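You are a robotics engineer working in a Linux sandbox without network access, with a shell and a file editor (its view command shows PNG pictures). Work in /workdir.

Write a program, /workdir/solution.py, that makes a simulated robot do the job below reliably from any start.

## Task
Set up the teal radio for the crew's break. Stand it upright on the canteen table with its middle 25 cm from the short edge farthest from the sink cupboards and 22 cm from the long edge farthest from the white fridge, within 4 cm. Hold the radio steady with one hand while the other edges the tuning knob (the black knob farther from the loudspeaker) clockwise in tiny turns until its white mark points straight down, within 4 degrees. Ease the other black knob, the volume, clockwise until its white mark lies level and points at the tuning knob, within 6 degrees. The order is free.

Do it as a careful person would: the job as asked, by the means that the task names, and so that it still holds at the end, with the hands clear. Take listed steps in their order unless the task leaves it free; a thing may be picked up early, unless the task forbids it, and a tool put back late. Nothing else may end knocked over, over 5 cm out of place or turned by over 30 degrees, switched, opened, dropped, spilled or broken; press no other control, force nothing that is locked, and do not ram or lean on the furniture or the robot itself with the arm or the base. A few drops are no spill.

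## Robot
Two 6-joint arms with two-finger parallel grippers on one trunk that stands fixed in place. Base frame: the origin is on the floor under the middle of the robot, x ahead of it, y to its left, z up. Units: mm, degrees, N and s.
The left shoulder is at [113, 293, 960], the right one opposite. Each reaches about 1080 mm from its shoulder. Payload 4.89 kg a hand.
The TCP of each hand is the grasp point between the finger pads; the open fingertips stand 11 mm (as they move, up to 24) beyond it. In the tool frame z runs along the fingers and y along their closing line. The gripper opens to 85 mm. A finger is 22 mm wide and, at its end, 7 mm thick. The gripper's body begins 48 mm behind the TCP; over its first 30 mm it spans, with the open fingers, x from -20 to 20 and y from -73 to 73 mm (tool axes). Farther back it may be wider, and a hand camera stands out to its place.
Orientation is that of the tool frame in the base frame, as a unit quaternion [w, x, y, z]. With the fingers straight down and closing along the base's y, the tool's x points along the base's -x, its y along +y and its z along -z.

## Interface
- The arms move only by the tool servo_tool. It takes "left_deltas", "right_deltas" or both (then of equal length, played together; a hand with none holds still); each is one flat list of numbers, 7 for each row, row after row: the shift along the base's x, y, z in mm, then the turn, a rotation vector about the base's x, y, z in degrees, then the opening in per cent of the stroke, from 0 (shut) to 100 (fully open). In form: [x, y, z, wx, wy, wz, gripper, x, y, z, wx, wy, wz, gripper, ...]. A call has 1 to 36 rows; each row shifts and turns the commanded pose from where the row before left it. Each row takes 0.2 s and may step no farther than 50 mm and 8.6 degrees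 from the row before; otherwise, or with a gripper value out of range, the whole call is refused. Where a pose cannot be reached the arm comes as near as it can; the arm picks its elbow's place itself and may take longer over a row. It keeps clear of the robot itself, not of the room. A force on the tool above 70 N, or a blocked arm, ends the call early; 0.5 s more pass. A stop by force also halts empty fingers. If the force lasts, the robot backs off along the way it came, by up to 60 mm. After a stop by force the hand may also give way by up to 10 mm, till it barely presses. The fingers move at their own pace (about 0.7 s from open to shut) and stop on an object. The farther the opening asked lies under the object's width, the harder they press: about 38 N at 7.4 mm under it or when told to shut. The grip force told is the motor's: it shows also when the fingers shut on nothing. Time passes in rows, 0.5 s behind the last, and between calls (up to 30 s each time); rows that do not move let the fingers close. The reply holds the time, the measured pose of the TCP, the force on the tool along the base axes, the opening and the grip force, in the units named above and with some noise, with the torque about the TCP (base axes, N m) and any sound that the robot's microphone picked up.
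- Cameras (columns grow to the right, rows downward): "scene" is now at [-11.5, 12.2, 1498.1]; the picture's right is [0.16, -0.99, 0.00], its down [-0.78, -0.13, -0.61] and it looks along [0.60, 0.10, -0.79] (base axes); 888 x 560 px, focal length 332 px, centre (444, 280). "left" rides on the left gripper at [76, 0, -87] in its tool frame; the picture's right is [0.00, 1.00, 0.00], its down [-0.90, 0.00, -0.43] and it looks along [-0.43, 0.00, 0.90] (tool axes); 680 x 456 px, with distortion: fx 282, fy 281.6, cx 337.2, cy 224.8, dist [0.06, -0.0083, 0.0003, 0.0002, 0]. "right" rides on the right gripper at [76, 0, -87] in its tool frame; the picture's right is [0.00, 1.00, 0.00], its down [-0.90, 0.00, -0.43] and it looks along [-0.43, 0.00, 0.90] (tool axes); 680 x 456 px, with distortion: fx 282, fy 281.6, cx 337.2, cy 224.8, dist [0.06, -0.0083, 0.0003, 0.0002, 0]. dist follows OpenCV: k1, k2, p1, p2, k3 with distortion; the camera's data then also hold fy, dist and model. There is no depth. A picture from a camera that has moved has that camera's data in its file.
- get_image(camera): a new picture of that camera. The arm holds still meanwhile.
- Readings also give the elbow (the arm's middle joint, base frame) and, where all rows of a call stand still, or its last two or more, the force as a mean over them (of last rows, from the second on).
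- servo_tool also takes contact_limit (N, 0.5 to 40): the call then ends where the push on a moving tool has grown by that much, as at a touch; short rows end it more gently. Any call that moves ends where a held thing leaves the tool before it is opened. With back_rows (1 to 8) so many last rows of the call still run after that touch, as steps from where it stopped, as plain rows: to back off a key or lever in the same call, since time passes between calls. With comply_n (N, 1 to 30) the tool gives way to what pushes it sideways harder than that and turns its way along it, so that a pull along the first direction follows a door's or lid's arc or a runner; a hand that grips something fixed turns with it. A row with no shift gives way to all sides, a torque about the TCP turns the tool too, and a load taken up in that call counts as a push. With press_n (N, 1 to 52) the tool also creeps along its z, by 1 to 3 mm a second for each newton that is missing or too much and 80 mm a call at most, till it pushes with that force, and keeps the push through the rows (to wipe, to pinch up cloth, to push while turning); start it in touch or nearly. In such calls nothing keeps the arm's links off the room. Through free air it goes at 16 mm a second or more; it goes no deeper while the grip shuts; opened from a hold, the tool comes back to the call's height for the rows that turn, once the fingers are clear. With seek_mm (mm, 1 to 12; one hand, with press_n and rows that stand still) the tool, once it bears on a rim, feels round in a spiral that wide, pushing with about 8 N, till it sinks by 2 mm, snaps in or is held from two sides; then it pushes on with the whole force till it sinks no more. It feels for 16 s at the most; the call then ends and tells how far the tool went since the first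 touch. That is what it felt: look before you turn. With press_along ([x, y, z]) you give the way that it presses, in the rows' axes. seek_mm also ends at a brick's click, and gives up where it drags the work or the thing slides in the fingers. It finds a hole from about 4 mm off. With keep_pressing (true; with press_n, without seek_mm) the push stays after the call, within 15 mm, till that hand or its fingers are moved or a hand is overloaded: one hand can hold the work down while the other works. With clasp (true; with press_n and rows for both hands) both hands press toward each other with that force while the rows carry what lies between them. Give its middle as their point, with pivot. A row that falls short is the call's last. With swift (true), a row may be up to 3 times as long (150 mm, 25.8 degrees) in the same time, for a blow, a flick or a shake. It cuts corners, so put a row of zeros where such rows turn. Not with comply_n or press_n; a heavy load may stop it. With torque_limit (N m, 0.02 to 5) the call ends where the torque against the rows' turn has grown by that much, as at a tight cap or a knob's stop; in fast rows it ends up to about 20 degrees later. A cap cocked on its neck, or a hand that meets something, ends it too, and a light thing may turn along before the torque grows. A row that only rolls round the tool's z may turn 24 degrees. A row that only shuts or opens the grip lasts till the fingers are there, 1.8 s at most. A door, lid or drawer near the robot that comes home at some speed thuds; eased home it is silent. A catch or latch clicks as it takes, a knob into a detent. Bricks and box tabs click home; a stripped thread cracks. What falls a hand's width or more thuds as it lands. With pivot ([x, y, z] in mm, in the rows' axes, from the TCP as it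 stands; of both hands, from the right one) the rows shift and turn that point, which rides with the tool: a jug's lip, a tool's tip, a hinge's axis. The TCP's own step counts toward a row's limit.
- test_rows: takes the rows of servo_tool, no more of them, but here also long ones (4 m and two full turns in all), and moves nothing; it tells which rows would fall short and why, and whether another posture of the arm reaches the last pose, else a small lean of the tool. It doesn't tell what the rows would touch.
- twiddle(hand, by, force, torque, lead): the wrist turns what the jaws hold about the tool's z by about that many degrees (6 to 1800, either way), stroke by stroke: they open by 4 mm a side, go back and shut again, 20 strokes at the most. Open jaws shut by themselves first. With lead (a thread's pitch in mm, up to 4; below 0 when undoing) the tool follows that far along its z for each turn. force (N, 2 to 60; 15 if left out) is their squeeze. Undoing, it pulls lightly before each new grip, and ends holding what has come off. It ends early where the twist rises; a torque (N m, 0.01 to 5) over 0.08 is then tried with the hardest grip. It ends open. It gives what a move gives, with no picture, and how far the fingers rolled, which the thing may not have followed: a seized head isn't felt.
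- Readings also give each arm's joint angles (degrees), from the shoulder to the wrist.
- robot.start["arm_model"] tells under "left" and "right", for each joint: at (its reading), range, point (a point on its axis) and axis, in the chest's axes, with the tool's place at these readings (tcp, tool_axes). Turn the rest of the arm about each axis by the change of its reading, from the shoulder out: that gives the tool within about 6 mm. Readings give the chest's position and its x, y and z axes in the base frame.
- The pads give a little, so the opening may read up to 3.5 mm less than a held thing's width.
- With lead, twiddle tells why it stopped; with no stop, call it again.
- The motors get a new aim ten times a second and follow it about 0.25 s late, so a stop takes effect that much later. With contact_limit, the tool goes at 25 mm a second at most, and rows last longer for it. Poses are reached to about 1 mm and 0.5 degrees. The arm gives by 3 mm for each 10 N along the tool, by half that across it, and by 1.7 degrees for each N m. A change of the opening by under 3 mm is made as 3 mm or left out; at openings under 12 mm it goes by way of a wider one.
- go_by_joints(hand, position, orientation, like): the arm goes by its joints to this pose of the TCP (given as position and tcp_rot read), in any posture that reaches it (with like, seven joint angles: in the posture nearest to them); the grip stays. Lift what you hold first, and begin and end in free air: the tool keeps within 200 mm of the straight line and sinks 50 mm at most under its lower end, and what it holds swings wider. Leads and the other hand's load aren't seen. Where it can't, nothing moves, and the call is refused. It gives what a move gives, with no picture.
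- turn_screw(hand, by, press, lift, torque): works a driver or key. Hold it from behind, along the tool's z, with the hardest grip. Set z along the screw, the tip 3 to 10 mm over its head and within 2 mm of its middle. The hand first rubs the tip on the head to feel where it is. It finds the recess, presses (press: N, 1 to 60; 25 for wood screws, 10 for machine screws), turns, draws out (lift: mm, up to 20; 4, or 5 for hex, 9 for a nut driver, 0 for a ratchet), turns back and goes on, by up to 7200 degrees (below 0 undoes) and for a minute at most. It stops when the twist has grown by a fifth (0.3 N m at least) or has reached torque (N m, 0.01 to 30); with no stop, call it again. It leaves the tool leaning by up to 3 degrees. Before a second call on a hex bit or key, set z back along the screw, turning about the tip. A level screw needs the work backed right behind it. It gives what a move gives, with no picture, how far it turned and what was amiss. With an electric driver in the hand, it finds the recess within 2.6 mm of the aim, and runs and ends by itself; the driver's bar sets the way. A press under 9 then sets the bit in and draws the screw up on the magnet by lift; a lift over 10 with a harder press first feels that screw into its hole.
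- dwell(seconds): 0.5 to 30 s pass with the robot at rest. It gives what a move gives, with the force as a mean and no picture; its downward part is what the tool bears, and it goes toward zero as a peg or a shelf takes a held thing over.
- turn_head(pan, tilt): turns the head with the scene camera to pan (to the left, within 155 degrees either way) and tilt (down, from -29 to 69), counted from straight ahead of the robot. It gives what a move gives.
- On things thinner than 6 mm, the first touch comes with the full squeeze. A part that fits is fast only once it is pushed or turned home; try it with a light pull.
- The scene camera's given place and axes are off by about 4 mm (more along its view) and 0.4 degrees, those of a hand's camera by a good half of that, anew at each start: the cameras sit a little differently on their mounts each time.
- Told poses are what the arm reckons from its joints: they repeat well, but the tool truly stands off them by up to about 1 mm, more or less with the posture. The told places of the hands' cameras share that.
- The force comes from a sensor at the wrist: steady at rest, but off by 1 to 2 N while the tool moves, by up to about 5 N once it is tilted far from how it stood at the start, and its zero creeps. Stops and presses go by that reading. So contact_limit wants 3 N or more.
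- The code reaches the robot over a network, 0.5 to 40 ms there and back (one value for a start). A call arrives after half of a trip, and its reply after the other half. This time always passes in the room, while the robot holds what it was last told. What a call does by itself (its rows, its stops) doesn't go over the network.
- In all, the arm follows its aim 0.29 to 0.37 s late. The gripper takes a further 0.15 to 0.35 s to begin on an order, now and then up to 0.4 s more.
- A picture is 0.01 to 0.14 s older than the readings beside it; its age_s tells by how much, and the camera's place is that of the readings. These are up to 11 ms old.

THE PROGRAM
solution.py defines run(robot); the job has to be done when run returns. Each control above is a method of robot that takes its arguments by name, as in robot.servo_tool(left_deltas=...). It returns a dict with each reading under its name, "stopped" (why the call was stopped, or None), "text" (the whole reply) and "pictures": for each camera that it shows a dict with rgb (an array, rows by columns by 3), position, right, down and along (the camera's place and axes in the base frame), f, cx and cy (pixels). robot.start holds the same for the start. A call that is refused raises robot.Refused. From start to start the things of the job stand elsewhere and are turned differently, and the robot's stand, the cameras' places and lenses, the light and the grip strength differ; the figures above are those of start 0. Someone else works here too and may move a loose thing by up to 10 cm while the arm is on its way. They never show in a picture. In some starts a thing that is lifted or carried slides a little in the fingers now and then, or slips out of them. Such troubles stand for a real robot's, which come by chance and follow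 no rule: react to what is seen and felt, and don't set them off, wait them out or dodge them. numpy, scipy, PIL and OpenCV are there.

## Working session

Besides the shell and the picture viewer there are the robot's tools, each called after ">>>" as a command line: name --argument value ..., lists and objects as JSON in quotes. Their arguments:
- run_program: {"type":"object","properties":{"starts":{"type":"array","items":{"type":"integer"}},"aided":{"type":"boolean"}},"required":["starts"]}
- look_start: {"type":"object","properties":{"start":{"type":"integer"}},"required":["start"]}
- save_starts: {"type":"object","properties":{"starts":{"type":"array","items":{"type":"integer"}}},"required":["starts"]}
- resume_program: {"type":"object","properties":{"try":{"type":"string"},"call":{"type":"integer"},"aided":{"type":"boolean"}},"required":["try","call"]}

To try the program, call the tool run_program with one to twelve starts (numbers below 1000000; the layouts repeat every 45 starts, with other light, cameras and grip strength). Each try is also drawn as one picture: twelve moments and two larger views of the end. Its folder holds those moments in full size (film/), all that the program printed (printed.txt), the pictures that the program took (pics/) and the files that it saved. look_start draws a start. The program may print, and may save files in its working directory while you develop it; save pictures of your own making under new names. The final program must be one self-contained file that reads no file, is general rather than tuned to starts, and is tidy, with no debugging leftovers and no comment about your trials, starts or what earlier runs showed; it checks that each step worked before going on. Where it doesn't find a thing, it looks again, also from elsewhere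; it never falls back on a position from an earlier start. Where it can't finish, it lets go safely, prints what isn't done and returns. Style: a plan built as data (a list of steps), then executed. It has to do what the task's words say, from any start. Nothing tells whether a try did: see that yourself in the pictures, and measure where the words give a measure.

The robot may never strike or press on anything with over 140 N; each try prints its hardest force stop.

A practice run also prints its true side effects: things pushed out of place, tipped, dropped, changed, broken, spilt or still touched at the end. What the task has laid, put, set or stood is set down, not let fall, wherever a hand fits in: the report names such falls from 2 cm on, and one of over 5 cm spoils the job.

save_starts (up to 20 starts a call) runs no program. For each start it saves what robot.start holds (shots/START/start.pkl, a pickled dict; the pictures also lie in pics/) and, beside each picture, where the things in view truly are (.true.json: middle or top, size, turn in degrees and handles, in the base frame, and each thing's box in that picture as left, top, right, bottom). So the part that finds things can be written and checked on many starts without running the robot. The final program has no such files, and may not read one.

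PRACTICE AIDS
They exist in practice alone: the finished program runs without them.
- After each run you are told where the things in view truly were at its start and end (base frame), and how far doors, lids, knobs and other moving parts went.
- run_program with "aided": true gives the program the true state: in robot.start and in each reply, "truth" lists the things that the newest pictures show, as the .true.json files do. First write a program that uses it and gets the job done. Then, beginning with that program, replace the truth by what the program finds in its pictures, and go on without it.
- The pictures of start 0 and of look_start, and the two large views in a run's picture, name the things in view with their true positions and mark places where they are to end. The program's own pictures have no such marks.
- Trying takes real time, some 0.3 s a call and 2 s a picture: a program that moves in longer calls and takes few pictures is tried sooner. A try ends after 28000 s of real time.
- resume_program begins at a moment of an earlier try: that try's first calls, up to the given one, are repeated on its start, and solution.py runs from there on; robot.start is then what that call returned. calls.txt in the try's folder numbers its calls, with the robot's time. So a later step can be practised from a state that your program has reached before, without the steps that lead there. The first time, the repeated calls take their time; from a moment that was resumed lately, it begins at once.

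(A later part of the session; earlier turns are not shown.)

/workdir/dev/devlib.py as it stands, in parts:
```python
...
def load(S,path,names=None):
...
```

```bash
cd /workdir/runs && cat 011_start96/dev.txt | cut -c1-260 | sed -n 1,75p; cat /sys/fs/cgroup/memory.events 2>/dev/null; cat /sys/fs/cgroup/memory.peak 2>/dev/null
```

```text
   1 servo_tool ['left_deltas'] l [553.9, -82.9, 1119.2] F[-0.2, 0.3, 0.3] w85.3 g0.0 r [456.9, -536.4, 1030.8] F[0.1, 0.1, -0.1] w85.3 g0.0 t2.1 []
   2 servo_tool ['right_deltas'] l [553.9, -82.9, 1119.2] F[-0.1, 0.3, 0.3] w85.3 g0.1 r [456.7, -536.1, 1119.0] F[0.3, 0.0, 0.0] w85.3 g0.0 t3.9 []
   3 servo_tool ['left_deltas'] l [509.4, 286.1, 1209.9] F[0.4, -0.3, 0.2] w85.3 g0.1 r [456.8, -536.2, 1118.9] F[0.2, 0.2, -0.1] w85.3 g0.0 t7.8 []
   4 servo_tool ['right_deltas'] l [509.4, 286.3, 1209.9] F[0.4, 0.1, 0.5] w85.3 g0.1 r [509.1, -286.2, 1210.1] F[0.0, -0.2, -0.1] w85.3 g0.1 t10.6 []
[4 13s] raise_hands None 
   5 turn_head ['pan', 'tilt'] l [509.5, 286.1, 1209.9] F[0.4, -0.1, 0.2] w85.3 g0.2 r [509.1, -286.3, 1210.2] F[-0.2, -0.4, 0.2] w85.3 g0.1 t11.6 []
   7 servo_tool ['left_deltas'] l [529.3, 109.2, 1288.0] F[0.5, 0.7, -1.5] w85.3 g0.0 r [509.1, -286.3, 1210.2] F[0.0, -0.6, -0.1] w85.3 g0.0 t14.3 []
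   9 servo_tool ['left_deltas'] l [509.4, 285.6, 1209.4] F[0.6, -0.1, 0.3] w85.3 g0.0 r [509.1, -286.2, 1210.2] F[0.0, -0.2, -0.3] w85.3 g0.1 t17.1 []
   10 servo_tool ['right_deltas'] l [509.4, 285.5, 1209.4] F[0.6, -0.3, 0.5] w85.3 g0.1 r [558.2, -385.3, 1236.4] F[-1.2, 0.7, 0.0] w85.3 g0.1 t19.1 []
   12 servo_tool ['right_deltas'] l [509.4, 285.5, 1209.4] F[0.6, 0.0, 0.4] w85.3 g0.1 r [509.5, -286.0, 1209.3] F[0.0, -0.1, 0.0] w85.3 g0.0 t21.4 []
[12 31s] find_radio radio err [ 2.9 -3.1 -3.9] yaw -0.3 sc 1.006 
   13 servo_tool ['left_deltas'] l [561.8, -73.9, 1240.1] F[-0.1, 0.1, 0.2] w85.3 g0.1 r [509.4, -286.2, 1209.2] F[-0.1, 0.0, 0.2] w85.3 g0.0 t25.1 []
   15 servo_tool ['left_deltas'] l [508.9, 286.3, 1209.2] F[0.2, 0.2, 0.9] w85.3 g0.1 r [509.5, -285.9, 1209.3] F[0.0, 0.2, 0.0] w85.3 g0.0 t28.8 []
   16 servo_tool ['right_deltas'] l [509.2, 285.9, 1209.2] F[0.3, 0.1, 0.5] w85.3 g0.1 r [639.6, -465.9, 1213.3] F[-0.2, 0.5, 0.0] w85.3 g0.1 t31.2 []
   18 servo_tool ['right_deltas'] l [509.0, 286.1, 1209.2] F[-0.5, 0.0, 0.1] w85.3 g0.0 r [509.0, -285.2, 1209.6] F[0.4, -0.4, 0.2] w85.3 g0.0 t34.0 []
[18 53s] find_table radio err [ 2.9 -3.1 -3.9] yaw -0.3 sc 1.006 
   19 servo_tool ['left_deltas'] l [448.9, -1.9, 1231.4] F[-0.5, 0.1, 0.1] w85.3 g0.0 r [509.1, -285.6, 1209.5] F[0.2, 0.1, 0.4] w85.3 g0.1 t39.5 []
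   21 servo_tool ['left_deltas'] l [509.6, 286.4, 1209.4] F[0.0, 0.7, 0.1] w85.3 g0.1 r [509.2, -285.3, 1209.5] F[-0.1, -0.1, 0.2] w85.3 g0.0 t42.7 []
   22 servo_tool ['right_deltas'] l [509.4, 286.4, 1209.4] F[0.0, 0.6, 0.4] w85.3 g0.1 r [426.0, -323.0, 1214.7] F[0.3, 0.3, -0.1] w85.3 g0.0 t44.4 []
   24 servo_tool ['right_deltas'] l [509.4, 286.5, 1209.4] F[0.1, 0.7, 0.6] w85.3 g0.0 r [508.4, -285.7, 1209.8] F[-0.2, -0.5, -0.1] w85.3 g0.1 t46.3 []
[24 73s] find_place radio err [ 2.9 -3.1 -3.9] yaw -0.3 sc 1.006 goal err [ 2.4 -1.8 -3.9]
[24 74s] map_things radio err [ 2.9 -3.1 -3.9] yaw -0.3 sc 1.006 
   25 servo_tool ['right_deltas'] l [509.5, 286.2, 1209.4] F[0.0, 0.4, 0.8] w85.3 g0.1 r [825.3, -564.5, 1083.4] F[-0.5, 0.4, -0.2] w85.3 g0.0 t51.6 []
  look radio err [ 0.9 -1.3 -4.5] yaw -0.1 sc 1.005
   27 servo_tool ['right_deltas'] l [509.4, 286.4, 1209.4] F[0.3, 0.7, 0.8] w85.3 g0.1 r [825.4, -564.6, 1083.1] F[-0.3, 0.3, -0.2] w44.1 g0.1 t54.0 []
   28 servo_tool ['right_deltas', 'contact_limit'] l [509.5, 286.4, 1209.4] F[0.0, 0.2, 0.4] w85.3 g0.1 r [822.0, -561.9, 962.6] F[-0.2, 0.0, 0.6] w44.1 g0.1 t59.8 []
  look radio err [ 3.4 -0.7 -5.2] yaw -0.1 sc 1.004
   30 servo_tool ['right_deltas', 'contact_limit'] l [509.5, 286.4, 1209.4] F[0.4, 0.3, 0.5] w85.3 g0.1 r [823.4, -562.2, 912.0] F[-0.1, 0.2, 0.2] w44.1 g0.0 t63.3 []
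   31 dwell ['seconds'] l [509.5, 286.4, 1209.4] F[-0.1, 0.5, 0.6] w85.3 g0.0 r [823.4, -562.2, 912.1] F[-0.2, 0.1, 0.0] w44.1 g0.1 t64.4 []
   32 servo_tool ['right_deltas'] l [509.4, 286.5, 1209.4] F[0.2, 0.6, 0.4] w85.3 g0.0 r [823.4, -561.8, 912.0] F[0.2, 1.6, 0.5] w11.5 g39.4 t65.8 []
  carry 0.50 right [180.   0.   0.] [ 825. -564.    6.] [ 833. -480.    6.] [ 833. -480. -163.] [ 567. -405. -163.] radio err [ 1.  -0.  -5.8] yaw -0.1 sc 1.007
   33 servo_tool ['right_deltas'] l [509.8, 286.2, 1209.3] F[0.3, 0.2, 0.5] w85.3 g0.0 r [824.3, -562.1, 925.7] F[0.0, 0.1, -10.6] w11.5 g40.2 t67.9 []
   34 dwell ['seconds'] l [509.8, 286.2, 1209.3] F[0.2, 0.2, 0.3] w85.3 g0.0 r [824.3, -562.1, 925.6] F[-0.2, 0.2, -10.9] w11.5 g39.8 t69.0 []
   35 servo_tool ['right_deltas'] l [509.8, 286.2, 1209.3] F[0.5, 0.5, 0.3] w85.3 g0.0 r [832.7, -480.5, 925.7] F[-0.4, 0.3, -10.7] w11.5 g40.1 t74.6 []
   36 servo_tool ['right_deltas'] l [509.8, 286.3, 1209.3] F[-0.1, 0.5, 0.3] w85.3 g0.0 r [832.7, -480.0, 925.4] F[-0.1, -0.2, -10.4] w11.5 g40.1 t80.2 []
   37 servo_tool ['right_deltas'] l [509.6, 286.4, 1209.3] F[0.2, 0.2, 0.2] w85.3 g0.1 r [566.1, -403.8, 927.3] F[3.7, 0.8, -1.6] w12.0 g39.8 t88.0 []
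   38 servo_tool ['right_deltas', 'contact_limit'] l [509.7, 286.5, 1209.3] F[0.0, 0.3, 0.5] w85.3 g0.1 r [567.3, -403.2, 926.7] F[2.7, 0.3, -5.5] w12.0 g39.5 t89.3 []
   39 servo_tool ['right_deltas'] l [509.4, 286.4, 1209.4] F[-0.2, 0.1, 0.3] w85.3 g0.1 r [566.7, -404.0, 926.7] F[0.0, 0.1, 0.0] w44.3 g0.0 t90.7 []
   40 servo_tool ['right_deltas'] l [509.4, 286.4, 1209.4] F[0.3, 0.2, 0.7] w85.3 g0.0 r [565.6, -403.8, 1097.2] F[-0.5, 0.0, -0.4] w44.3 g0.0 t94.2 []
  look radio err [ 27.3 -37.6  -3.7] yaw -0.4 sc 1.008
   42 servo_tool ['right_deltas'] l [509.4, 286.4, 1209.4] F[0.3, 0.2, 0.3] w85.3 g0.0 r [620.2, -337.5, 1081.3] F[-0.3, -0.4, 0.5] w44.3 g0.1 t101.5 []
[43 280s] bring_to_bench radio err [ 27.3 -37.6  -3.7] yaw -0.4 sc 1.008 cost 0.69 holder right
   44 servo_tool ['right_deltas'] l [509.4, 286.4, 1209.4] F[0.5, 0.4, 0.5] w85.3 g0.0 r [509.3, -286.1, 1209.6] F[-0.1, -0.1, 0.1] w44.3 g0.1 t104.0 []
   45 servo_tool ['right_deltas'] l [509.4, 286.4, 1209.4] F[0.3, 0.4, 0.3] w85.3 g0.1 r [509.4, -286.1, 1209.6] F[-0.1, 0.0, -0.1] w85.3 g0.0 t105.5 []
[45 285s] raise_hands radio err [ 27.3 -37.6  -3.7] yaw -0.4 sc 1.008 
   46 turn_head ['pan', 'tilt'] l [509.4, 286.4, 1209.4] F[0.3, 0.5, 0.6] w85.3 g0.0 r [509.4, -286.1, 1209.6] F[0.2, 0.2, -0.1] w85.3 g0.0 t106.7 []
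   48 servo_tool ['left_deltas'] l [474.7, 146.5, 1256.5] F[-0.1, 0.9, -0.7] w85.3 g0.1 r [509.4, -286.2, 1209.6] F[-0.2, -0.2, 0.0] w85.3 g0.1 t109.1 []
   50 servo_tool ['left_deltas'] l [509.5, 285.8, 1210.2] F[0.1, -0.1, 0.2] w85.3 g0.0 r [509.4, -286.1, 1209.6] F[-0.1, -0.2, -0.2] w85.3 g0.0 t111.6 []
   51 servo_tool ['right_deltas'] l [509.4, 285.8, 1210.2] F[0.1, -0.2, 0.2] w85.3 g0.1 r [480.4, -303.1, 1212.1] F[0.3, 0.2, 0.2] w85.3 g0.1 t113.2 []
   53 servo_tool ['right_deltas'] l [509.5, 285.8, 1210.2] F[0.1, -0.1, 0.1] w85.3 g0.1 r [508.6, -285.9, 1209.4] F[-0.1, 0.3, -0.2] w85.3 g0.1 t115.2 []
   54 turn_head ['pan', 'tilt'] l [509.4, 285.8, 1210.2] F[-0.1, 0.0, 0.2] w85.3 g0.0 r [508.5, -286.0, 1209.4] F[-0.6, 0.2, -0.1] w85.3 g0.0 t116.4 []
   56 servo_tool ['left_deltas'] l [498.4, -0.2, 1227.1] F[0.1, 0.3, -0.6] w85.3 g0.1 r [508.5, -286.1, 1209.4] F[-0.4, 0.1, 0.3] w85.3 g0.1 t119.4 []
   58 servo_tool ['left_deltas'] l [508.7, 287.0, 1209.7] F[0.5, 0.1, 0.2] w85.3 g0.0 r [508.6, -285.9, 1209.4] F[0.1, 0.3, 0.3] w85.3 g0.1 t122.6 []
   59 servo_tool ['right_deltas'] l [508.8, 286.8, 1209.7] F[0.1, 0.6, 0.7] w85.3 g0.1 r [520.0, -308.7, 1214.0] F[-0.4, 0.3, 0.3] w85.3 g0.0 t124.2 []
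   61 servo_tool ['right_deltas'] l [508.7, 286.7, 1209.7] F[0.1, 0.2, 0.7] w85.3 g0.1 r [508.7, -286.1, 1210.0] F[-0.1, -0.3, 0.5] w85.3 g0.0 t126.3 []
   62 turn_head ['pan', 'tilt'] l [508.7, 286.7, 1209.7] F[0.8, 0.3, 0.9] w85.3 g0.1 r [508.7, -286.2, 1209.9] F[0.2, -0.3, 0.6] w85.3 g0.2 t128.0 []
   64 servo_tool ['left_deltas'] l [480.8, 146.3, 1255.9] F[0.1, 1.0, -0.4] w85.3 g0.1 r [508.8, -286.2, 1209.9] F[0.0, -0.1, 0.4] w85.3 g0.0 t130.4 []
   66 servo_tool ['left_deltas'] l [508.8, 285.6, 1209.7] F[0.4, -0.2, 0.3] w85.3 g0.0 r [508.8, -286.1, 1209.9] F[0.3, 0.1, 0.4] w85.3 g0.0 t133.0 []
   67 servo_tool ['right_deltas'] l [508.7, 285.6, 1209.7] F[0.5, -0.2, 0.3] w85.3 g0.0 r [486.9, -302.4, 1211.0] F[0.1, 0.3, 0.3] w85.3 g0.0 t134.6 []
   69 servo_tool ['right_deltas'] l [508.8, 285.6, 1209.7] F[0.2, -0.2, 0.3] w85.3 g0.0 r [508.9, -286.5, 1209.7] F[-0.4, 0.1, 0.2] w85.3 g0.1 t136.4 []
   70 turn_head ['pan', 'tilt'] l [508.8, 285.6, 1209.7] F[0.4, 0.0, 0.5] w85.3 g0.0 r [508.8, -286.5, 1209.7] F[-0.3, 0.2, 0.3] w85.3 g0.1 t137.6 []
   72 servo_tool ['left_deltas'] l [497.5, 1.1, 1227.0] F[-0.5, 0.2, -0.4] w85.3 g0.0 r [508.8, -286.3, 1209.7] F[-0.3, 0.3, 0.6] w85.3 g0.1 t140.7 []
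   74 servo_tool ['left_deltas'] l [509.0, 286.1, 1209.2] F[0.5, 0.1, 0.8] w85.3 g0.1 r [509.0, -286.1, 1209.7] F[0.0, 0.3, 0.4] w85.3 g0.0 t143.7 []
   75 servo_tool ['right_deltas'] l [508.8, 286.2, 1209.3] F[0.4, -0.1, 0.4] w85.3 g0.1 r [518.3, -305.8, 1215.0] F[-0.6, 0.3, 0.3] w85.3 g0.1 t145.3 []
   77 servo_tool ['right_deltas'] l [508.7, 286.1, 1209.4] F[0.2, 0.2, 0.6] w85.3 g0.0 r [508.8, -285.6, 1209.2] F[0.0, -0.3, 0.3] w85.3 g0.1 t147.1 []
   78 turn_head ['pan', 'tilt'] l [508.7, 286.1, 1209.3] F[0.5, 0.2, 0.4] w85.3 g0.2 r [508.9, -285.7, 1209.2] F[0.1, -0.2, 0.5] w85.3 g0.0 t149.4 []
   80 servo_tool ['left_deltas'] l [475.4, 145.3, 1257.9] F[0.7, 0.6, 0.0] w85.3 g0.1 r [508.9, -285.7, 1209.2] F[-0.3, -0.3, 0.5] w85.3 g0.0 t151.9 []
   82 servo_tool ['left_deltas'] l [508.7, 286.3, 1209.0] F[0.5, 0.5, 0.6] w85.3 g0.1 r [509.0, -285.6, 1209.2] F[0.2, -0.3, 0.8] w85.3 g0.0 t154.3 []
   83 servo_tool ['right_deltas'] l [508.7, 286.3, 1209.0] F[0.5, 0.4, 0.4] w85.3 g0.0 r [479.6, -305.4, 1211.5] F[0.2, 0.2, 0.4] w85.3 g0.1 t155.9 []
   85 servo_tool ['right_deltas'] l [508.7, 286.3, 1208.9] F[0.8, 0.6, 0.4] w85.3 g0.1 r [509.2, -286.0, 1209.4] F[-0.6, -0.3, 0.2] w85.3 g0.1 t157.7 []
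   86 turn_head ['pan', 'tilt'] l [508.7, 286.3, 1208.9] F[0.5, 0.5, 0.6] w85.3 g0.1 r [509.1, -286.0, 1209.4] F[-0.1, -0.3, 0.9] w85.3 g0.1 t159.1 []
   88 servo_tool ['left_deltas'] l [496.0, 0.3, 1227.9] F[0.7, 0.6, -0.1] w85.3 g0.0 r [509.1, -285.9, 1209.5] F[0.1, 0.0, 0.2] w85.3 g0.0 t162.1 []
   90 servo_tool ['left_deltas'] l [509.2, 285.9, 1209.4] F[0.3, 0.4, 0.7] w85.3 g0.0 r [509.1, -285.6, 1209.5] F[-0.1, 0.2, 0.2] w85.3 g0.1 t165.1 []
   91 servo_tool ['right_deltas'] l [509.3, 285.8, 1209.4] F[-0.3, 0.3, 0.6] w85.3 g0.0 r [516.9, -308.5, 1214.9] F[-0.5, 0.0, -0.1] w85.3 g0.0 t166.7 []
   93 servo_tool ['right_deltas'] l [509.2, 285.7, 1209.4] F[0.7, 0.5, 0.4] w85.3 g0.1 r [508.6, -286.2, 1209.2] F[-0.1, 0.0, 0.2] w85.3 g0.2 t168.5 []
```

View /workdir/runs/011_start96/film.png

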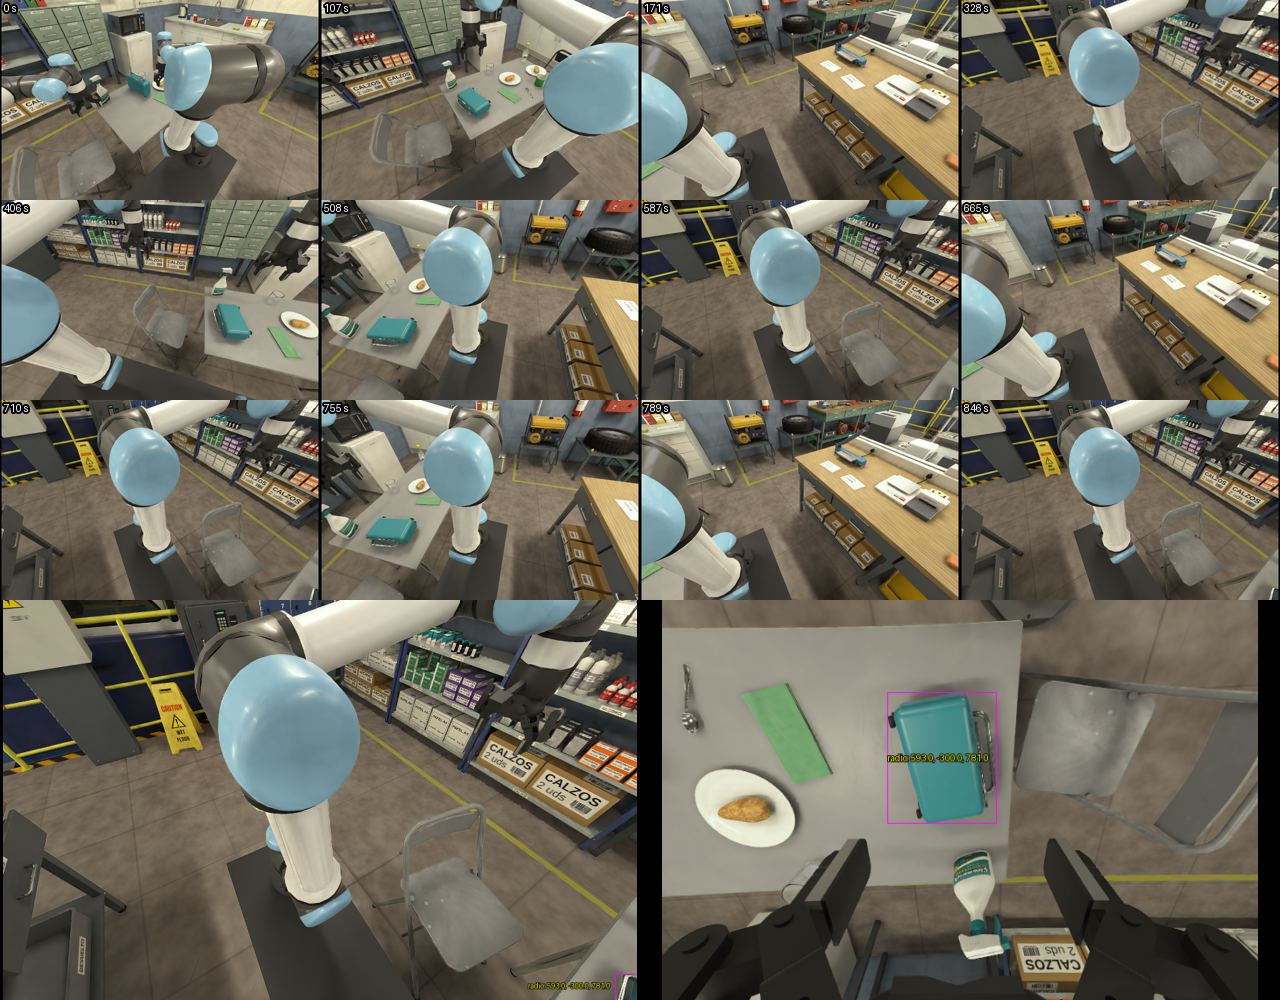

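```bash
cd /workdir/runs && ls 011_start96/pics | head -40; ls 011_start96/film; cat /tmp/mont.py; python3 - <<'E'
import pickle
st,log,state=pickle.load(open('/workdir/runs/011_start96/log.pkl','rb'))
for l in log[:14]:
    t=l[4].get('radio'); print(l[5],l[1],{k:t[k] for k in t if k not in('box','name')})
print({k:v for k,v in log[5][4].items() if 'cloth' in k})
E
```

```text
000_left.json
000_left.png
000_right.json
000_right.png
000_scene.json
000_scene.png
007_scene.json
007_scene.png
009_left.json
009_left.png
013_right.json
013_right.png
017_left.json
017_left.png
021_right.json
021_right.png
025_left.json
025_left.png
028_right.json
028_right.png
033_right.json
033_right.png
037_right.json
037_right.png
054_right.json
054_right.png
057_right.json
057_right.png
061_scene.json
061_scene.png
063_left.json
063_left.png
067_right.json
067_right.png
070_scene.json
070_scene.png
072_left.json
072_left.png
076_right.json
076_right.png
00_0s.png
01_107s.png
02_171s.png
03_328s.png
04_406s.png
05_508s.png
06_587s.png
07_665s.png
08_710s.png
09_755s.png
10_789s.png
11_846s.png
import sys
from PIL import Image
def mont(files,out,cols=2,scale=1):
    ims=[Image.open(f).convert('RGB') for f in files]
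    w=max(i.width for i in ims);h=max(i.height for i in ims)
    rows=(len(ims)+cols-1)//cols
    im=Image.new('RGB',(w*cols,h*rows))
    for i,m in enumerate(ims): im.paste(m,((i%cols)*w,(i//cols)*h))
    if scale!=1: im=im.resize((int(im.width*scale),int(im.height*scale)),Image.LANCZOS)
    im.save(out)
if __name__=='__main__':
    mont(sys.argv[4:],sys.argv[1],int(sys.argv[2]),float(sys.argv[3]))
6 scene {'centre': [822.0, -561.0, 823.0], 'size': [260.0, 86.0, 192.0], 'yaw': 6.0, 'tilt': 0, 'foot_top_z': [727.0, 919.0], 'handles': [[822.0, -561.0, 911.0]]}
8 left {'centre': [822.0, -561.0, 823.0], 'size': [260.0, 86.0, 192.0], 'yaw': 6.0, 'tilt': 0, 'foot_top_z': [727.0, 919.0], 'handles': [[822.0, -561.0, 911.0]]}
11 right {'centre': [822.0, -561.0, 823.0], 'size': [260.0, 86.0, 192.0], 'yaw': 6.0, 'tilt': 0, 'foot_top_z': [727.0, 919.0], 'handles': [[822.0, -561.0, 911.0]]}
14 left {'centre': [822.0, -561.0, 823.0], 'size': [260.0, 86.0, 192.0], 'yaw': 6.0, 'tilt': 0, 'foot_top_z': [727.0, 919.0], 'handles': [[822.0, -561.0, 911.0]]}
17 right {'centre': [822.0, -561.0, 823.0], 'size': [260.0, 86.0, 192.0], 'yaw': 6.0, 'tilt': 0, 'foot_top_z': [727.0, 919.0], 'handles': [[822.0, -561.0, 911.0]]}
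20 left {'centre': [822.0, -561.0, 823.0], 'size': [260.0, 86.0, 192.0], 'yaw': 6.0, 'tilt': 0, 'foot_top_z': [727.0, 919.0], 'handles': [[822.0, -561.0, 911.0]]}
23 right {'centre': [822.0, -561.0, 823.0], 'size': [260.0, 86.0, 192.0], 'yaw': 6.0, 'tilt': 0, 'foot_top_z': [727.0, 919.0], 'handles': [[822.0, -561.0, 911.0]]}
26 right {'centre': [822.0, -561.0, 823.0], 'size': [260.0, 86.0, 192.0], 'yaw': 6.0, 'tilt': 0, 'foot_top_z': [727.0, 919.0], 'handles': [[822.0, -561.0, 911.0]]}
29 right {'centre': [822.0, -561.0, 823.0], 'size': [260.0, 86.0, 192.0], 'yaw': 6.0, 'tilt': 0, 'foot_top_z': [727.0, 919.0], 'handles': [[822.0, -561.0, 911.0]]}
41 right {'centre': [593.0, -300.0, 781.0], 'size': [260.0, 86.0, 192.0], 'yaw': -170.0, 'tilt': 92, 'foot_top_z': [725.0, 837.0], 'handles': [[578.0, -214.0, 778.0]]}
43 right {'centre': [593.0, -300.0, 781.0], 'size': [260.0, 86.0, 192.0], 'yaw': -170.0, 'tilt': 92, 'foot_top_z': [725.0, 837.0], 'handles': [[578.0, -214.0, 778.0]]}
47 scene {'centre': [593.0, -300.0, 781.0], 'size': [260.0, 86.0, 192.0], 'yaw': -170.0, 'tilt': 92, 'foot_top_z': [725.0, 837.0], 'handles': [[578.0, -214.0, 778.0]]}
49 left {'centre': [593.0, -300.0, 781.0], 'size': [260.0, 86.0, 192.0], 'yaw': -170.0, 'tilt': 92, 'foot_top_z': [725.0, 837.0], 'handles': [[578.0, -214.0, 778.0]]}
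52 right {'centre': [593.0, -300.0, 781.0], 'size': [260.0, 86.0, 192.0], 'yaw': -170.0, 'tilt': 92, 'foot_top_z': [725.0, 837.0], 'handles': [[578.0, -214.0, 778.0]]}
{'dish cloth': {'name': 'dish cloth', 'centre': [556.0, -652.0, 728.0], 'corners': [[667.0, -678.0, 727.0], [641.0, -582.0, 727.0], [447.0, -629.0, 727.0], [471.0, -726.0, 727.0]], 'top_z': 732.0, 'own_corners': [[447.0, -629.0, 727.0], [448.0, -630.0, 729.0], [641.0, -584.0, 728.0], [641.0, -582.0, 727.0]], 'lies_open': 0.52}}
```

```bash
cd /workdir/runs && grep -n -A22 'carry' 011_start132/dev.txt | cut -c1-240 | tail -n 50
```

```text
31:  carry 0.45 left [180. -18.   0.] [856.  61.  26.] [877.  24.  26.] [877.  24. -33.] [906.  11. -33.] radio err [ 1.7  0.6 -4.2] yaw -0.1 sc 1.008
32-   33 servo_tool ['left_deltas'] l [855.3, 64.1, 927.9] F[0.3, 0.7, -11.6] w11.6 g25.9 r [509.2, -285.7, 1209.0] F[0.5, 0.2, 0.0] w85.1 g0.1 t67.1 []
33-   34 dwell ['seconds'] l [855.3, 64.1, 927.9] F[0.0, 0.9, -11.8] w11.6 g25.5 r [509.2, -285.7, 1209.0] F[0.5, -0.2, -0.3] w85.1 g0.1 t68.2 []
34-   35 servo_tool ['left_deltas'] l [905.7, 10.4, 927.6] F[-0.2, 0.8, -11.8] w11.6 g25.7 r [509.2, -285.8, 1209.0] F[0.0, -0.3, -0.6] w85.1 g0.1 t74.3 []
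35-   36 servo_tool ['left_deltas', 'contact_limit'] l [905.8, 10.4, 914.3] F[-1.6, 1.2, -8.7] w11.6 g25.7 r [509.1, -285.7, 1209.0] F[0.1, -0.5, -0.3] w85.1 g0.0 t77.2 []
36-   37 servo_tool ['left_deltas'] l [905.9, 10.3, 914.4] F[0.4, 0.6, -1.0] w44.1 g0.1 r [508.8, -285.7, 1209.1] F[0.1, -0.6, -0.4] w85.1 g0.1 t79.1 []
37-   38 servo_tool ['left_deltas'] l [860.9, 39.4, 1076.8] F[0.3, 0.5, -1.6] w44.1 g0.0 r [508.8, -285.7, 1209.1] F[0.0, -0.6, -0.6] w85.1 g0.0 t82.5 []
38-  look radio err [-0.  -1.7 -4.6] yaw 0.1 sc 1.008
39-[39 135s] bring_to_bench radio err [-0.  -1.7 -4.6] yaw 0.1 sc 1.008 cost 1.42 holder left
40-   40 servo_tool ['left_deltas'] l [509.7, 286.1, 1208.9] F[0.5, -0.2, -0.1] w44.1 g0.1 r [508.8, -285.7, 1209.1] F[0.6, -0.8, 0.4] w85.1 g0.1 t87.5 []
41-   41 servo_tool ['left_deltas'] l [509.8, 286.0, 1208.9] F[0.4, -0.2, -0.1] w85.1 g0.1 r [508.9, -285.7, 1209.1] F[0.5, -0.6, 0.5] w85.1 g0.0 t89.0 []
42-   42 go_by_joints ['hand', 'position', 'orientation', 'like'] l [509.8, 286.0, 1208.9] F[0.0, -0.2, -0.1] w85.1 g0.1 r [650.6, -286.0, 1215.3] F[-7.6, -0.6, 2.0] w85.1 g0.1 t93.4 []
43-   43 servo_tool ['left_deltas'] l [859.4, 39.0, 1075.0] F[0.6, 0.6, -1.3] w85.1 g0.1 r [650.9, -286.1, 1215.1] F[-7.8, -0.8, 1.4] w85.1 g0.0 t97.3 []
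44-  look radio err [-0.2 -1.6 -4.5] yaw 0.1 sc 1.008
45-   45 servo_tool ['left_deltas'] l [859.4, 38.8, 1074.8] F[0.2, 0.6, -1.1] w44.1 g0.1 r [650.9, -286.0, 1215.1] F[-7.5, -1.0, 1.6] w85.1 g0.1 t99.2 []
46-   46 servo_tool ['left_deltas', 'contact_limit'] l [891.1, 19.2, 962.1] F[0.0, 0.5, -1.0] w44.1 g0.0 r [650.9, -286.0, 1215.1] F[-7.5, -0.9, 1.7] w85.1 g0.0 t105.0 []
47-  look radio err [ 1.1 -2.6 -4.3] yaw 0.1 sc 1.008
48-   48 servo_tool ['left_deltas', 'contact_limit'] l [904.2, 10.3, 915.4] F[0.1, 0.9, -0.9] w44.1 g0.1 r [650.9, -285.9, 1215.1] F[-7.7, -1.1, 1.5] w85.1 g0.1 t108.5 []
49-   49 dwell ['seconds'] l [904.2, 10.3, 915.4] F[0.1, 0.7, -1.1] w44.1 g0.2 r [650.9, -285.9, 1215.1] F[-7.3, -1.1, 1.8] w85.1 g0.0 t109.7 []
50-   50 servo_tool ['left_deltas'] l [904.5, 10.6, 915.4] F[1.9, 1.8, -0.7] w11.6 g25.8 r [650.9, -285.9, 1215.1] F[-7.7, -1.2, 1.7] w85.1 g0.1 t111.1 []
51-[50 183s] hold radio err [ 0.1 -1.9 -3.9] yaw 0.1 sc 1.007 
52-   51 servo_tool ['right_deltas'] l [904.3, 10.5, 915.5] F[1.5, 1.4, -0.3] w11.6 g26.3 r [894.1, -146.6, 1112.5] F[-4.6, 1.3, -0.5] w85.1 g0.1 t114.8 []
53-   52 servo_tool ['right_deltas'] l [904.3, 10.5, 915.5] F[0.4, 2.0, -0.3] w11.6 g26.0 r [893.5, -145.9, 840.8] F[-4.1, 0.8, -0.3] w85.1 g0.2 t118.1 []
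--
169:  carry 0.81 right [ 0. 36.  0.] [904.  10. -33.] [ 994. -200.  -33.] [ 994. -200.  -15.] [1044. -249.  -15.] radio err [ 0.7 -0.4 -5.8] yaw 0.3 sc 1.010
170-   165 servo_tool ['right_deltas'] l [509.5, 285.8, 1209.1] F[0.8, 0.6, 0.1] w85.1 g0.0 r [904.5, 11.6, 926.0] F[-1.9, -1.1, -11.3] w11.6 g25.6 t309.9 []
171-   166 dwell ['seconds'] l [509.5, 285.8, 1209.1] F[0.9, 0.3, -0.4] w85.1 g0.1 r [904.5, 11.6, 926.0] F[-2.1, -0.9, -11.1] w11.6 g25.9 t311.4 []
172-   167 servo_tool ['right_deltas'] l [509.5, 286.1, 1209.5] F[0.6, 0.5, -0.2] w85.1 g0.1 r [1043.3, -248.0, 927.1] F[-2.0, -0.7, -6.4] w12.0 g25.5 t318.9 []
173-   168 servo_tool ['right_deltas', 'contact_limit'] l [509.5, 286.1, 1209.5] F[0.5, 0.1, 0.0] w85.1 g0.2 r [1043.1, -248.3, 927.0] F[0.4, -1.7, -3.6] w12.0 g25.6 t320.6 []
174-   169 servo_tool ['right_deltas'] l [509.2, 286.1, 1209.6] F[0.6, 0.3, -0.1] w85.1 g0.1 r [1043.2, -248.5, 927.2] F[-2.0, -2.1, 0.3] w44.8 g0.3 t322.7 []
175-   170 servo_tool ['right_deltas'] l [509.2, 286.2, 1209.6] F[0.9, 0.3, -0.1] w85.1 g0.1 r [946.2, -221.0, 1063.7] F[-2.4, -1.3, 0.1] w44.8 g0.0 t326.3 []
176-[171 703s] bring_to_goal radio err [ 55.1 115.7  -4.8] yaw 8.9 sc 1.010 
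177-   172 servo_tool ['right_deltas'] l [509.1, 286.1, 1209.7] F[0.6, 0.6, 0.5] w85.1 g0.0 r [508.4, -286.0, 1208.9] F[0.9, 0.4, -0.1] w44.8 g0.1 t333.0 []
178-   173 servo_tool ['right_deltas'] l [509.2, 286.2, 1209.6] F[0.5, 0.8, 0.5] w85.1 g0.0 r [508.6, -286.1, 1210.0] F[0.8, 0.3, 0.3] w44.8 g0.0 t334.5 []
179-   174 servo_tool ['right_deltas'] l [509.2, 286.1, 1209.6] F[0.5, 0.4, 0.6] w85.1 g0.1 r [509.0, -286.0, 1210.0] F[1.3, 0.1, -0.2] w85.1 g0.1 t336.1 []
180-[174 717s] raise_hands radio err [ 55.1 115.7  -4.8] yaw 8.9 sc 1.010 
181-   175 turn_head ['pan', 'tilt'] l [509.2, 286.2, 1209.6] F[0.4, 0.4, 0.4] w85.1 g0.2 r [509.0, -286.0, 1210.0] F[1.0, 0.2, 0.0] w85.1 g0.0 t337.8 []
182-   177 servo_tool ['left_deltas'] l [553.5, 140.0, 1263.4] F[0.5, 0.5, -1.3] w85.1 g0.1 r [509.0, -286.0, 1210.0] F[1.2, 0.3, -0.4] w85.1 g0.0 t340.8 []
183-   179 servo_tool ['left_deltas'] l [508.5, 286.2, 1209.5] F[0.2, 0.4, 0.2] w85.1 g0.1 r [509.0, -285.9, 1210.0] F[0.5, 0.4, -0.3] w85.1 g0.0 t343.8 []
184-   180 servo_tool ['right_deltas'] l [508.6, 286.1, 1209.4] F[0.2, 0.1, 0.2] w85.1 g0.0 r [579.4, -321.3, 1222.2] F[0.4, -0.5, 0.4] w85.1 g0.1 t345.9 []
185-   182 servo_tool ['right_deltas'] l [508.6, 286.2, 1209.4] F[0.6, 0.6, 0.2] w85.1 g0.0 r [509.2, -286.0, 1209.4] F[1.0, -0.2, -0.3] w85.1 g0.0 t348.4 []
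186-   183 turn_head ['pan', 'tilt'] l [508.6, 286.2, 1209.4] F[0.6, 0.6, 0.0] w85.1 g0.0 r [509.2, -286.0, 1209.4] F[0.9, -0.3, -0.2] w85.1 g0.2 t349.9 []
187-   185 servo_tool ['left_deltas'] l [671.0, 6.9, 1243.5] F[0.8, 1.1, -0.8] w85.1 g0.0 r [508.9, -286.3, 1209.5] F[0.9, 0.0, -0.6] w85.1 g0.0 t353.7 []
188-   187 servo_tool ['left_deltas'] l [508.5, 286.2, 1209.3] F[1.3, -0.2, 0.5] w85.1 g0.0 r [508.9, -285.9, 1209.6] F[1.2, -0.2, -0.4] w85.1 g0.0 t357.4 []
189-   188 servo_tool ['right_deltas'] l [508.8, 286.0, 1209.2] F[1.1, 0.2, 0.4] w85.1 g0.1 r [741.7, -353.1, 1213.9] F[0.3, -0.3, 0.3] w85.1 g0.1 t360.3 []
190-   190 servo_tool ['right_deltas'] l [508.7, 285.9, 1209.3] F[0.2, 0.4, 0.6] w85.1 g0.0 r [508.1, -285.6, 1209.5] F[1.3, -0.4, -0.2] w85.1 g0.1 t363.6 []
191-   191 turn_head ['pan', 'tilt'] l [508.8, 286.0, 1209.2] F[0.3, 0.5, 0.6] w85.1 g0.1 r [508.4, -285.6, 1209.4] F[1.2, -0.1, -0.3] w85.1 g0.2 t365.6 []
```

```bash
cd /workdir/runs && cat 011_start120/dev.txt | cut -c1-240 | sed -n 26,70p; echo; cat 011_start123/printed.txt | cut -c1-250; grep -v '^   [0-9]' 011_start123/dev.txt | cut -c1-200 | grep -v rest | head -80
```

```text
[32 99s] find_place radio err [ 3.2 -6.  -4. ] yaw 0.3 sc 1.006 goal err [ 3.9 -0.2 -4. ]
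[32 100s] map_things radio err [ 3.2 -6.  -4. ] yaw 0.3 sc 1.006 
   33 servo_tool ['right_deltas'] l [509.7, 286.2, 1208.9] F[0.1, -0.1, 0.3] w85.2 g0.0 r [849.0, -610.3, 1086.4] F[-0.3, -0.5, -0.2] w85.2 g0.1 t71.5 []
  look radio err [ 2.6  0.  -4.3] yaw -0.6 sc 1.005
   35 servo_tool ['right_deltas'] l [509.7, 286.3, 1208.9] F[0.4, 0.0, 0.5] w85.2 g0.1 r [849.0, -610.2, 1086.2] F[-0.3, -0.4, -0.2] w44.4 g0.0 t74.0 []
   36 servo_tool ['right_deltas', 'contact_limit'] l [509.7, 286.3, 1208.9] F[0.7, 0.1, 0.3] w85.2 g0.1 r [872.9, -604.9, 968.3] F[-0.3, -0.1, 0.7] w44.4 g0.0 t79.8 []
  look radio err [ 0.3  5.5 -6.4] yaw -0.1 sc 1.003
   38 servo_tool ['right_deltas', 'contact_limit'] l [509.7, 286.3, 1208.9] F[1.0, 0.3, 0.1] w85.2 g0.0 r [880.2, -608.7, 916.3] F[0.0, -0.2, 0.7] w44.4 g0.1 t83.5 []
[38 133s] bring_to_bench radio err [-0.5 -3.2 -9.5] yaw -0.2 sc 0.988 cost 1.01 holder right
   39 servo_tool ['right_deltas'] l [509.7, 286.3, 1208.9] F[0.7, 0.0, -0.1] w85.2 g0.0 r [872.5, -604.8, 968.2] F[-0.4, -0.5, -0.7] w44.4 g0.1 t85.3 []
   40 servo_tool ['right_deltas'] l [509.7, 286.2, 1208.9] F[0.8, -0.2, -0.1] w85.2 g0.0 r [850.0, -610.2, 1086.4] F[0.0, -0.9, 0.6] w44.4 g0.0 t88.2 []
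   41 servo_tool ['right_deltas'] l [509.7, 286.3, 1208.9] F[0.2, 0.1, 0.1] w85.2 g0.0 r [508.9, -285.8, 1209.6] F[-0.2, 0.2, 0.2] w44.4 g0.1 t92.4 []
   42 servo_tool ['right_deltas'] l [509.7, 286.3, 1208.9] F[0.6, 0.2, 0.2] w85.2 g0.0 r [509.0, -285.8, 1209.6] F[-0.1, -0.5, 0.5] w85.2 g0.1 t93.8 []
[42 146s] raise_hands radio err [-0.5 -3.2 -9.5] yaw -0.2 sc 0.988 
   43 turn_head ['pan', 'tilt'] l [509.7, 286.3, 1208.9] F[0.7, 0.1, 0.2] w85.2 g0.0 r [509.0, -285.8, 1209.6] F[-0.2, -0.4, 0.5] w85.2 g0.0 t95.0 []
   45 servo_tool ['left_deltas'] l [539.4, 105.6, 1292.6] F[3.4, 3.7, -1.6] w85.2 g0.0 r [509.0, -285.8, 1209.6] F[-0.2, -0.6, 0.2] w85.2 g0.1 t97.8 []
   47 servo_tool ['left_deltas'] l [509.7, 286.3, 1210.3] F[0.8, -0.7, 0.6] w85.2 g0.0 r [509.0, -285.7, 1209.6] F[0.0, -0.4, -0.2] w85.2 g0.1 t100.8 []
   48 servo_tool ['right_deltas'] l [509.8, 286.2, 1210.3] F[0.7, -0.4, 0.6] w85.2 g0.0 r [571.5, -396.2, 1244.5] F[0.0, 0.6, -0.2] w85.2 g0.0 t103.0 []
   50 servo_tool ['right_deltas'] l [509.8, 286.2, 1210.3] F[1.0, -0.5, 0.5] w85.2 g0.0 r [509.6, -286.1, 1210.1] F[-0.6, 0.3, -0.2] w85.2 g0.0 t105.5 []
[50 165s] find_radio radio err [ 3.6 -6.3 -6.3] yaw -0.4 sc 0.996 
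[50 166s] map_things radio err [ 3.6 -6.3 -6.3] yaw -0.4 sc 0.996 
   51 servo_tool ['right_deltas'] l [509.8, 286.1, 1210.4] F[0.3, 0.0, 0.3] w85.2 g0.0 r [849.2, -609.4, 1081.7] F[-0.5, -0.3, -0.2] w85.2 g0.1 t114.5 []
  look radio err [ 2.8 -0.8 -4.7] yaw -0.8 sc 0.998
   53 servo_tool ['right_deltas'] l [509.8, 286.2, 1210.3] F[0.2, -0.2, 0.3] w85.2 g0.0 r [849.1, -609.3, 1081.6] F[-0.2, 0.0, -0.2] w44.0 g0.0 t116.2 []
   54 servo_tool ['right_deltas', 'contact_limit'] l [509.8, 286.2, 1210.4] F[0.1, 0.0, 0.2] w85.2 g0.1 r [874.0, -605.1, 967.0] F[-0.2, 0.0, 0.8] w44.0 g0.0 t121.9 []
  look radio err [-0.5 11.4 -9.7] yaw -0.2 sc 0.992
   56 servo_tool ['right_deltas'] l [509.7, 286.3, 1210.4] F[0.4, -0.3, 0.1] w85.2 g0.0 r [848.7, -609.0, 1081.3] F[0.2, -0.2, -0.4] w44.0 g0.1 t124.7 []
   57 servo_tool ['right_deltas'] l [509.8, 286.2, 1210.3] F[0.2, 0.0, -0.1] w85.2 g0.1 r [845.4, -592.7, 1078.9] F[-0.4, -0.2, 0.2] w44.0 g0.0 t125.9 []
[58 321s] bring_to_bench radio err [-0.5 11.4 -9.7] yaw -0.2 sc 0.992 cost 1.00 holder right
   59 servo_tool ['right_deltas'] l [509.7, 286.2, 1210.4] F[0.5, 0.2, 0.1] w85.2 g0.1 r [508.3, -286.1, 1208.9] F[0.0, -0.1, 0.2] w44.0 g0.1 t130.8 []
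   60 servo_tool ['right_deltas'] l [509.8, 286.2, 1210.3] F[0.7, 0.4, 0.1] w85.2 g0.1 r [508.4, -286.1, 1208.8] F[-0.2, -0.1, 0.2] w85.2 g0.1 t133.1 []
[60 329s] raise_hands radio err [-0.5 11.4 -9.7] yaw -0.2 sc 0.992 
   61 turn_head ['pan', 'tilt'] l [509.8, 286.2, 1210.3] F[0.8, -0.3, 0.2] w85.2 g0.0 r [508.4, -286.1, 1208.8] F[-0.2, 0.1, 0.5] w85.2 g0.1 t134.3 []
   63 servo_tool ['left_deltas'] l [539.1, 105.7, 1293.0] F[2.2, 4.0, -1.2] w85.2 g0.0 r [508.5, -286.1, 1208.8] F[-0.1, -0.2, 0.1] w85.2 g0.1 t137.8 []
   65 servo_tool ['left_deltas'] l [509.1, 286.1, 1209.5] F[0.0, -0.3, 0.1] w85.2 g0.0 r [508.5, -286.1, 1208.8] F[0.1, 0.0, 0.4] w85.2 g0.0 t141.2 []
   66 servo_tool ['right_deltas'] l [509.1, 286.1, 1209.5] F[0.1, 0.1, 0.2] w85.2 g0.0 r [571.7, -395.0, 1245.3] F[-1.3, 0.1, 0.1] w85.2 g0.0 t143.7 []
   68 servo_tool ['right_deltas'] l [509.1, 286.1, 1209.4] F[-0.4, 0.5, -0.3] w85.2 g0.0 r [509.5, -285.6, 1209.3] F[0.5, -0.2, 0.3] w85.2 g0.1 t146.6 []
[68 347s] find_radio radio err [ 4.4 -6.3 -6.7] yaw -0.3 sc 0.998 

Couldn't stand the radio where both hands reach it: the left hand didn't get where it was sent (stopped in row 13 (left hand): the force on the tool changed by as much as was asked; the commanded pose now lies on the row's line, as far along as the t
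Couldn't stand the radio where both hands reach it: the left hand didn't get where it was sent (stopped in row 11 (left hand): the force on the tool changed by as much as was asked; the commanded pose now lies on the row's line, as far along as the t
Couldn't stand the radio where both hands reach it: the left hand didn't get where it was sent (stopped in row 11 (left hand): the force on the tool changed by as much as was asked; the commanded pose now lies on the row's line, as far along as the t
  call 87 stopped in row 1 (left hand): the force on the tool passed its limit at 70 N (the readings are from after the stop); the commanded pose is now the measured one
Couldn't stand the radio where both hands reach it: the left hand hasn't got the radio's handle
Couldn't stand the radio where both hands reach it: the radio isn't under the hand
Couldn't edge the tuning knob round: the fingers haven't got the tuning knob
Couldn't edge the tuning knob round: the fingers haven't got the tuning knob
Not done: edge the tuning knob round; check both marks; let go of the radio; stand the radio at its place; take the hands clear; check the radio's place.
[4 11s] raise_hands None 
[12 28s] find_radio radio err [-2.   2.6 -7.2] yaw 1.0 sc 1.003 
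[18 49s] find_table radio err [-2.   2.6 -7.2] yaw 1.0 sc 1.003 
[24 69s] find_place radio err [-2.   2.6 -7.2] yaw 1.0 sc 1.003 goal err [ 0.2 -5.3 -7.2]
[24 70s] map_things radio err [-2.   2.6 -7.2] yaw 1.0 sc 1.003 
  look radio err [-1.8  2.9 -6.2] yaw 1.7 sc 1.004
  look radio err [  3.7   3.7 -11.3] yaw 0.1 sc 0.997
[30 101s] bring_to_bench radio err [  4.6   5.3 -11.6] yaw -0.1 sc 0.988 cost 0.91 holder left
[34 116s] raise_hands radio err [  4.6   5.3 -11.6] yaw -0.1 sc 0.988 
[42 254s] find_radio radio err [-2.  1. -9.] yaw 1.0 sc 0.992 
[42 256s] map_things radio err [-2.  1. -9.] yaw 1.0 sc 0.992 
  look radio err [ -4.2  -1.7 -10.1] yaw 1.2 sc 0.990
  look radio err [ -6.9  -5.6 -10.2] yaw 0.1 sc 0.990
[48 284s] bring_to_bench radio err [-6.2 -5.2 -7.3] yaw 0.4 sc 0.981 cost 0.91 holder left
[52 297s] raise_hands radio err [-6.2 -5.2 -7.3] yaw 0.4 sc 0.981 
[60 317s] find_radio radio err [-4.2  0.2 -6.2] yaw 1.4 sc 0.984 
[60 319s] map_things radio err [-4.2  0.2 -6.2] yaw 1.4 sc 0.984 
  look radio err [-4.4 -1.5 -7.2] yaw 1.2 sc 0.982
  look radio err [-7.3 -5.7 -7.9] yaw 0.1 sc 0.981
[66 350s] bring_to_bench radio err [-7.4 -5.  -5.2] yaw 0.2 sc 0.972 cost 0.90 holder left
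[70 364s] raise_hands radio err [-7.4 -5.  -5.2] yaw 0.2 sc 0.972 
[78 381s] find_radio radio err [-5.4 -0.8 -4.1] yaw 1.3 sc 0.975 
[78 383s] map_things radio err [-5.4 -0.8 -4.1] yaw 1.3 sc 0.975 
  look radio err [-5.4 -2.3 -5.8] yaw 0.8 sc 0.972
  look radio err [-7.  -5.  -4.9] yaw -0.0 sc 0.973
  call 87 stopped in row 1 (left hand): the force on the tool passed its limit at 70 N (the readings are from after the stop); the commanded pose is now the measured one
[87 420s] bring_to_bench radio err [-6.2 -4.3 -1.6] yaw 0.3 sc 0.965 cost 0.90 holder left
[92 437s] raise_hands radio err [-6.2 -4.3 -1.6] yaw 0.3 sc 0.965 
[100 453s] find_radio radio err [-7.4 -1.2 -0.9] yaw 1.6 sc 0.968 
[100 456s] map_things radio err [-7.4 -1.2 -0.9] yaw 1.6 sc 0.968 
  look radio err [-5.4 -1.3 -1.8] yaw 1.1 sc 0.966
  look radio err [-7.2 -4.6 -2.4] yaw 0.2 sc 0.965
  carry 0.87 left [180.  18.  12.] [ 962.  282. -136.] [ 652.  132. -136.] [652. 132. -62.] [652. 132. -62.] radio err [-5.8 -4.8  1.1] yaw 0.4 sc 0.954
  look radio err [-7.4  6.8 -1.8] yaw -0.0 sc 0.949
[118 539s] bring_to_bench radio err [-7.4  6.8 -1.8] yaw -0.0 sc 0.949 cost 0.90 holder left
[120 546s] raise_hands radio err [-7.4  6.8 -1.8] yaw -0.0 sc 0.949 
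[128 563s] find_radio radio err [-6.2  1.7 -0.3] yaw 0.0 sc 0.956 
[128 566s] map_things radio err [-6.2  1.7 -0.3] yaw 0.0 sc 0.956 
  look radio err [-3.1  1.6  7.1] yaw -0.2 sc 0.969
  look radio err [-1.7  0.1  6.8] yaw -0.1 sc 0.969
  carry 0.03 left [180.   0.   0.] [643. 142. -62.] [652. 132. -62.] [652. 132. -62.] [652. 132. -62.] radio err [-2.1  0.4  3.7] yaw -0.1 sc 0.982
  look radio err [-2.1 -0.2  4.7] yaw -0.1 sc 0.983
[143 621s] bring_to_bench radio err [-2.1 -0.2  4.7] yaw -0.1 sc 0.983 cost 0.06 holder left
  look radio err [-2.  -0.4  4.9] yaw -0.1 sc 0.984
  look radio err [-1.  -1.1  2.8] yaw -0.1 sc 0.981
[154 656s] hold radio err [-0.5  0.5  0.2] yaw -0.0 sc 0.991 
[163 688s] find_knobs radio err [-0.5  0.5  0.2] yaw -0.0 sc 0.991 [-0.1 -1.   0.2] [-0.3 -0.8  0.1] cam [ 0.4 -1.2  0. ]
[198 820s] set_knob radio err [-0.5  0.5  0.2] yaw -0.0 sc 0.991 
[230 938s] set_knob radio err [-0.5  0.5  0.2] yaw -0.0 sc 0.991 
[242 985s] raise_hands radio err [-1.5 -0.5  0.2] yaw -0.0 sc 0.991 
[250 1002s] find_radio radio err [-5.2 -3.6 -0.3] yaw 1.1 sc 0.991 
[250 1006s] map_things radio err [-5.2 -3.6 -0.3] yaw 1.1 sc 0.991 
[250 1006s] bring_to_bench radio err [-5.2 -3.6 -0.3] yaw 1.1 sc 0.991 cost 0.06 holder left
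  look radio err [-2.1 -1.2  0.8] yaw 0.1 sc 0.992
  look radio err [-1.1 -1.8 -0.5] yaw 0.1 sc 0.991
[259 1043s] hold radio err [-0.5 -0.3 -2.5] yaw 0.1 sc 0.998 
[268 1081s] find_knobs radio err [-0.5 -0.3 -2.5] yaw 0.1 sc 0.998 [ 0.  -0.5 -0.5] [ 0.3  0.2 -0.3] cam [ 0.4 -1.2  0. ]
[273 1102s] set_knob radio err [-0.5 -0.3 -2.5] yaw 0.1 sc 0.998 
[289 1187s] set_knob radio err [-0.5 -0.3 -2.5] yaw 0.1 sc 0.998 
```

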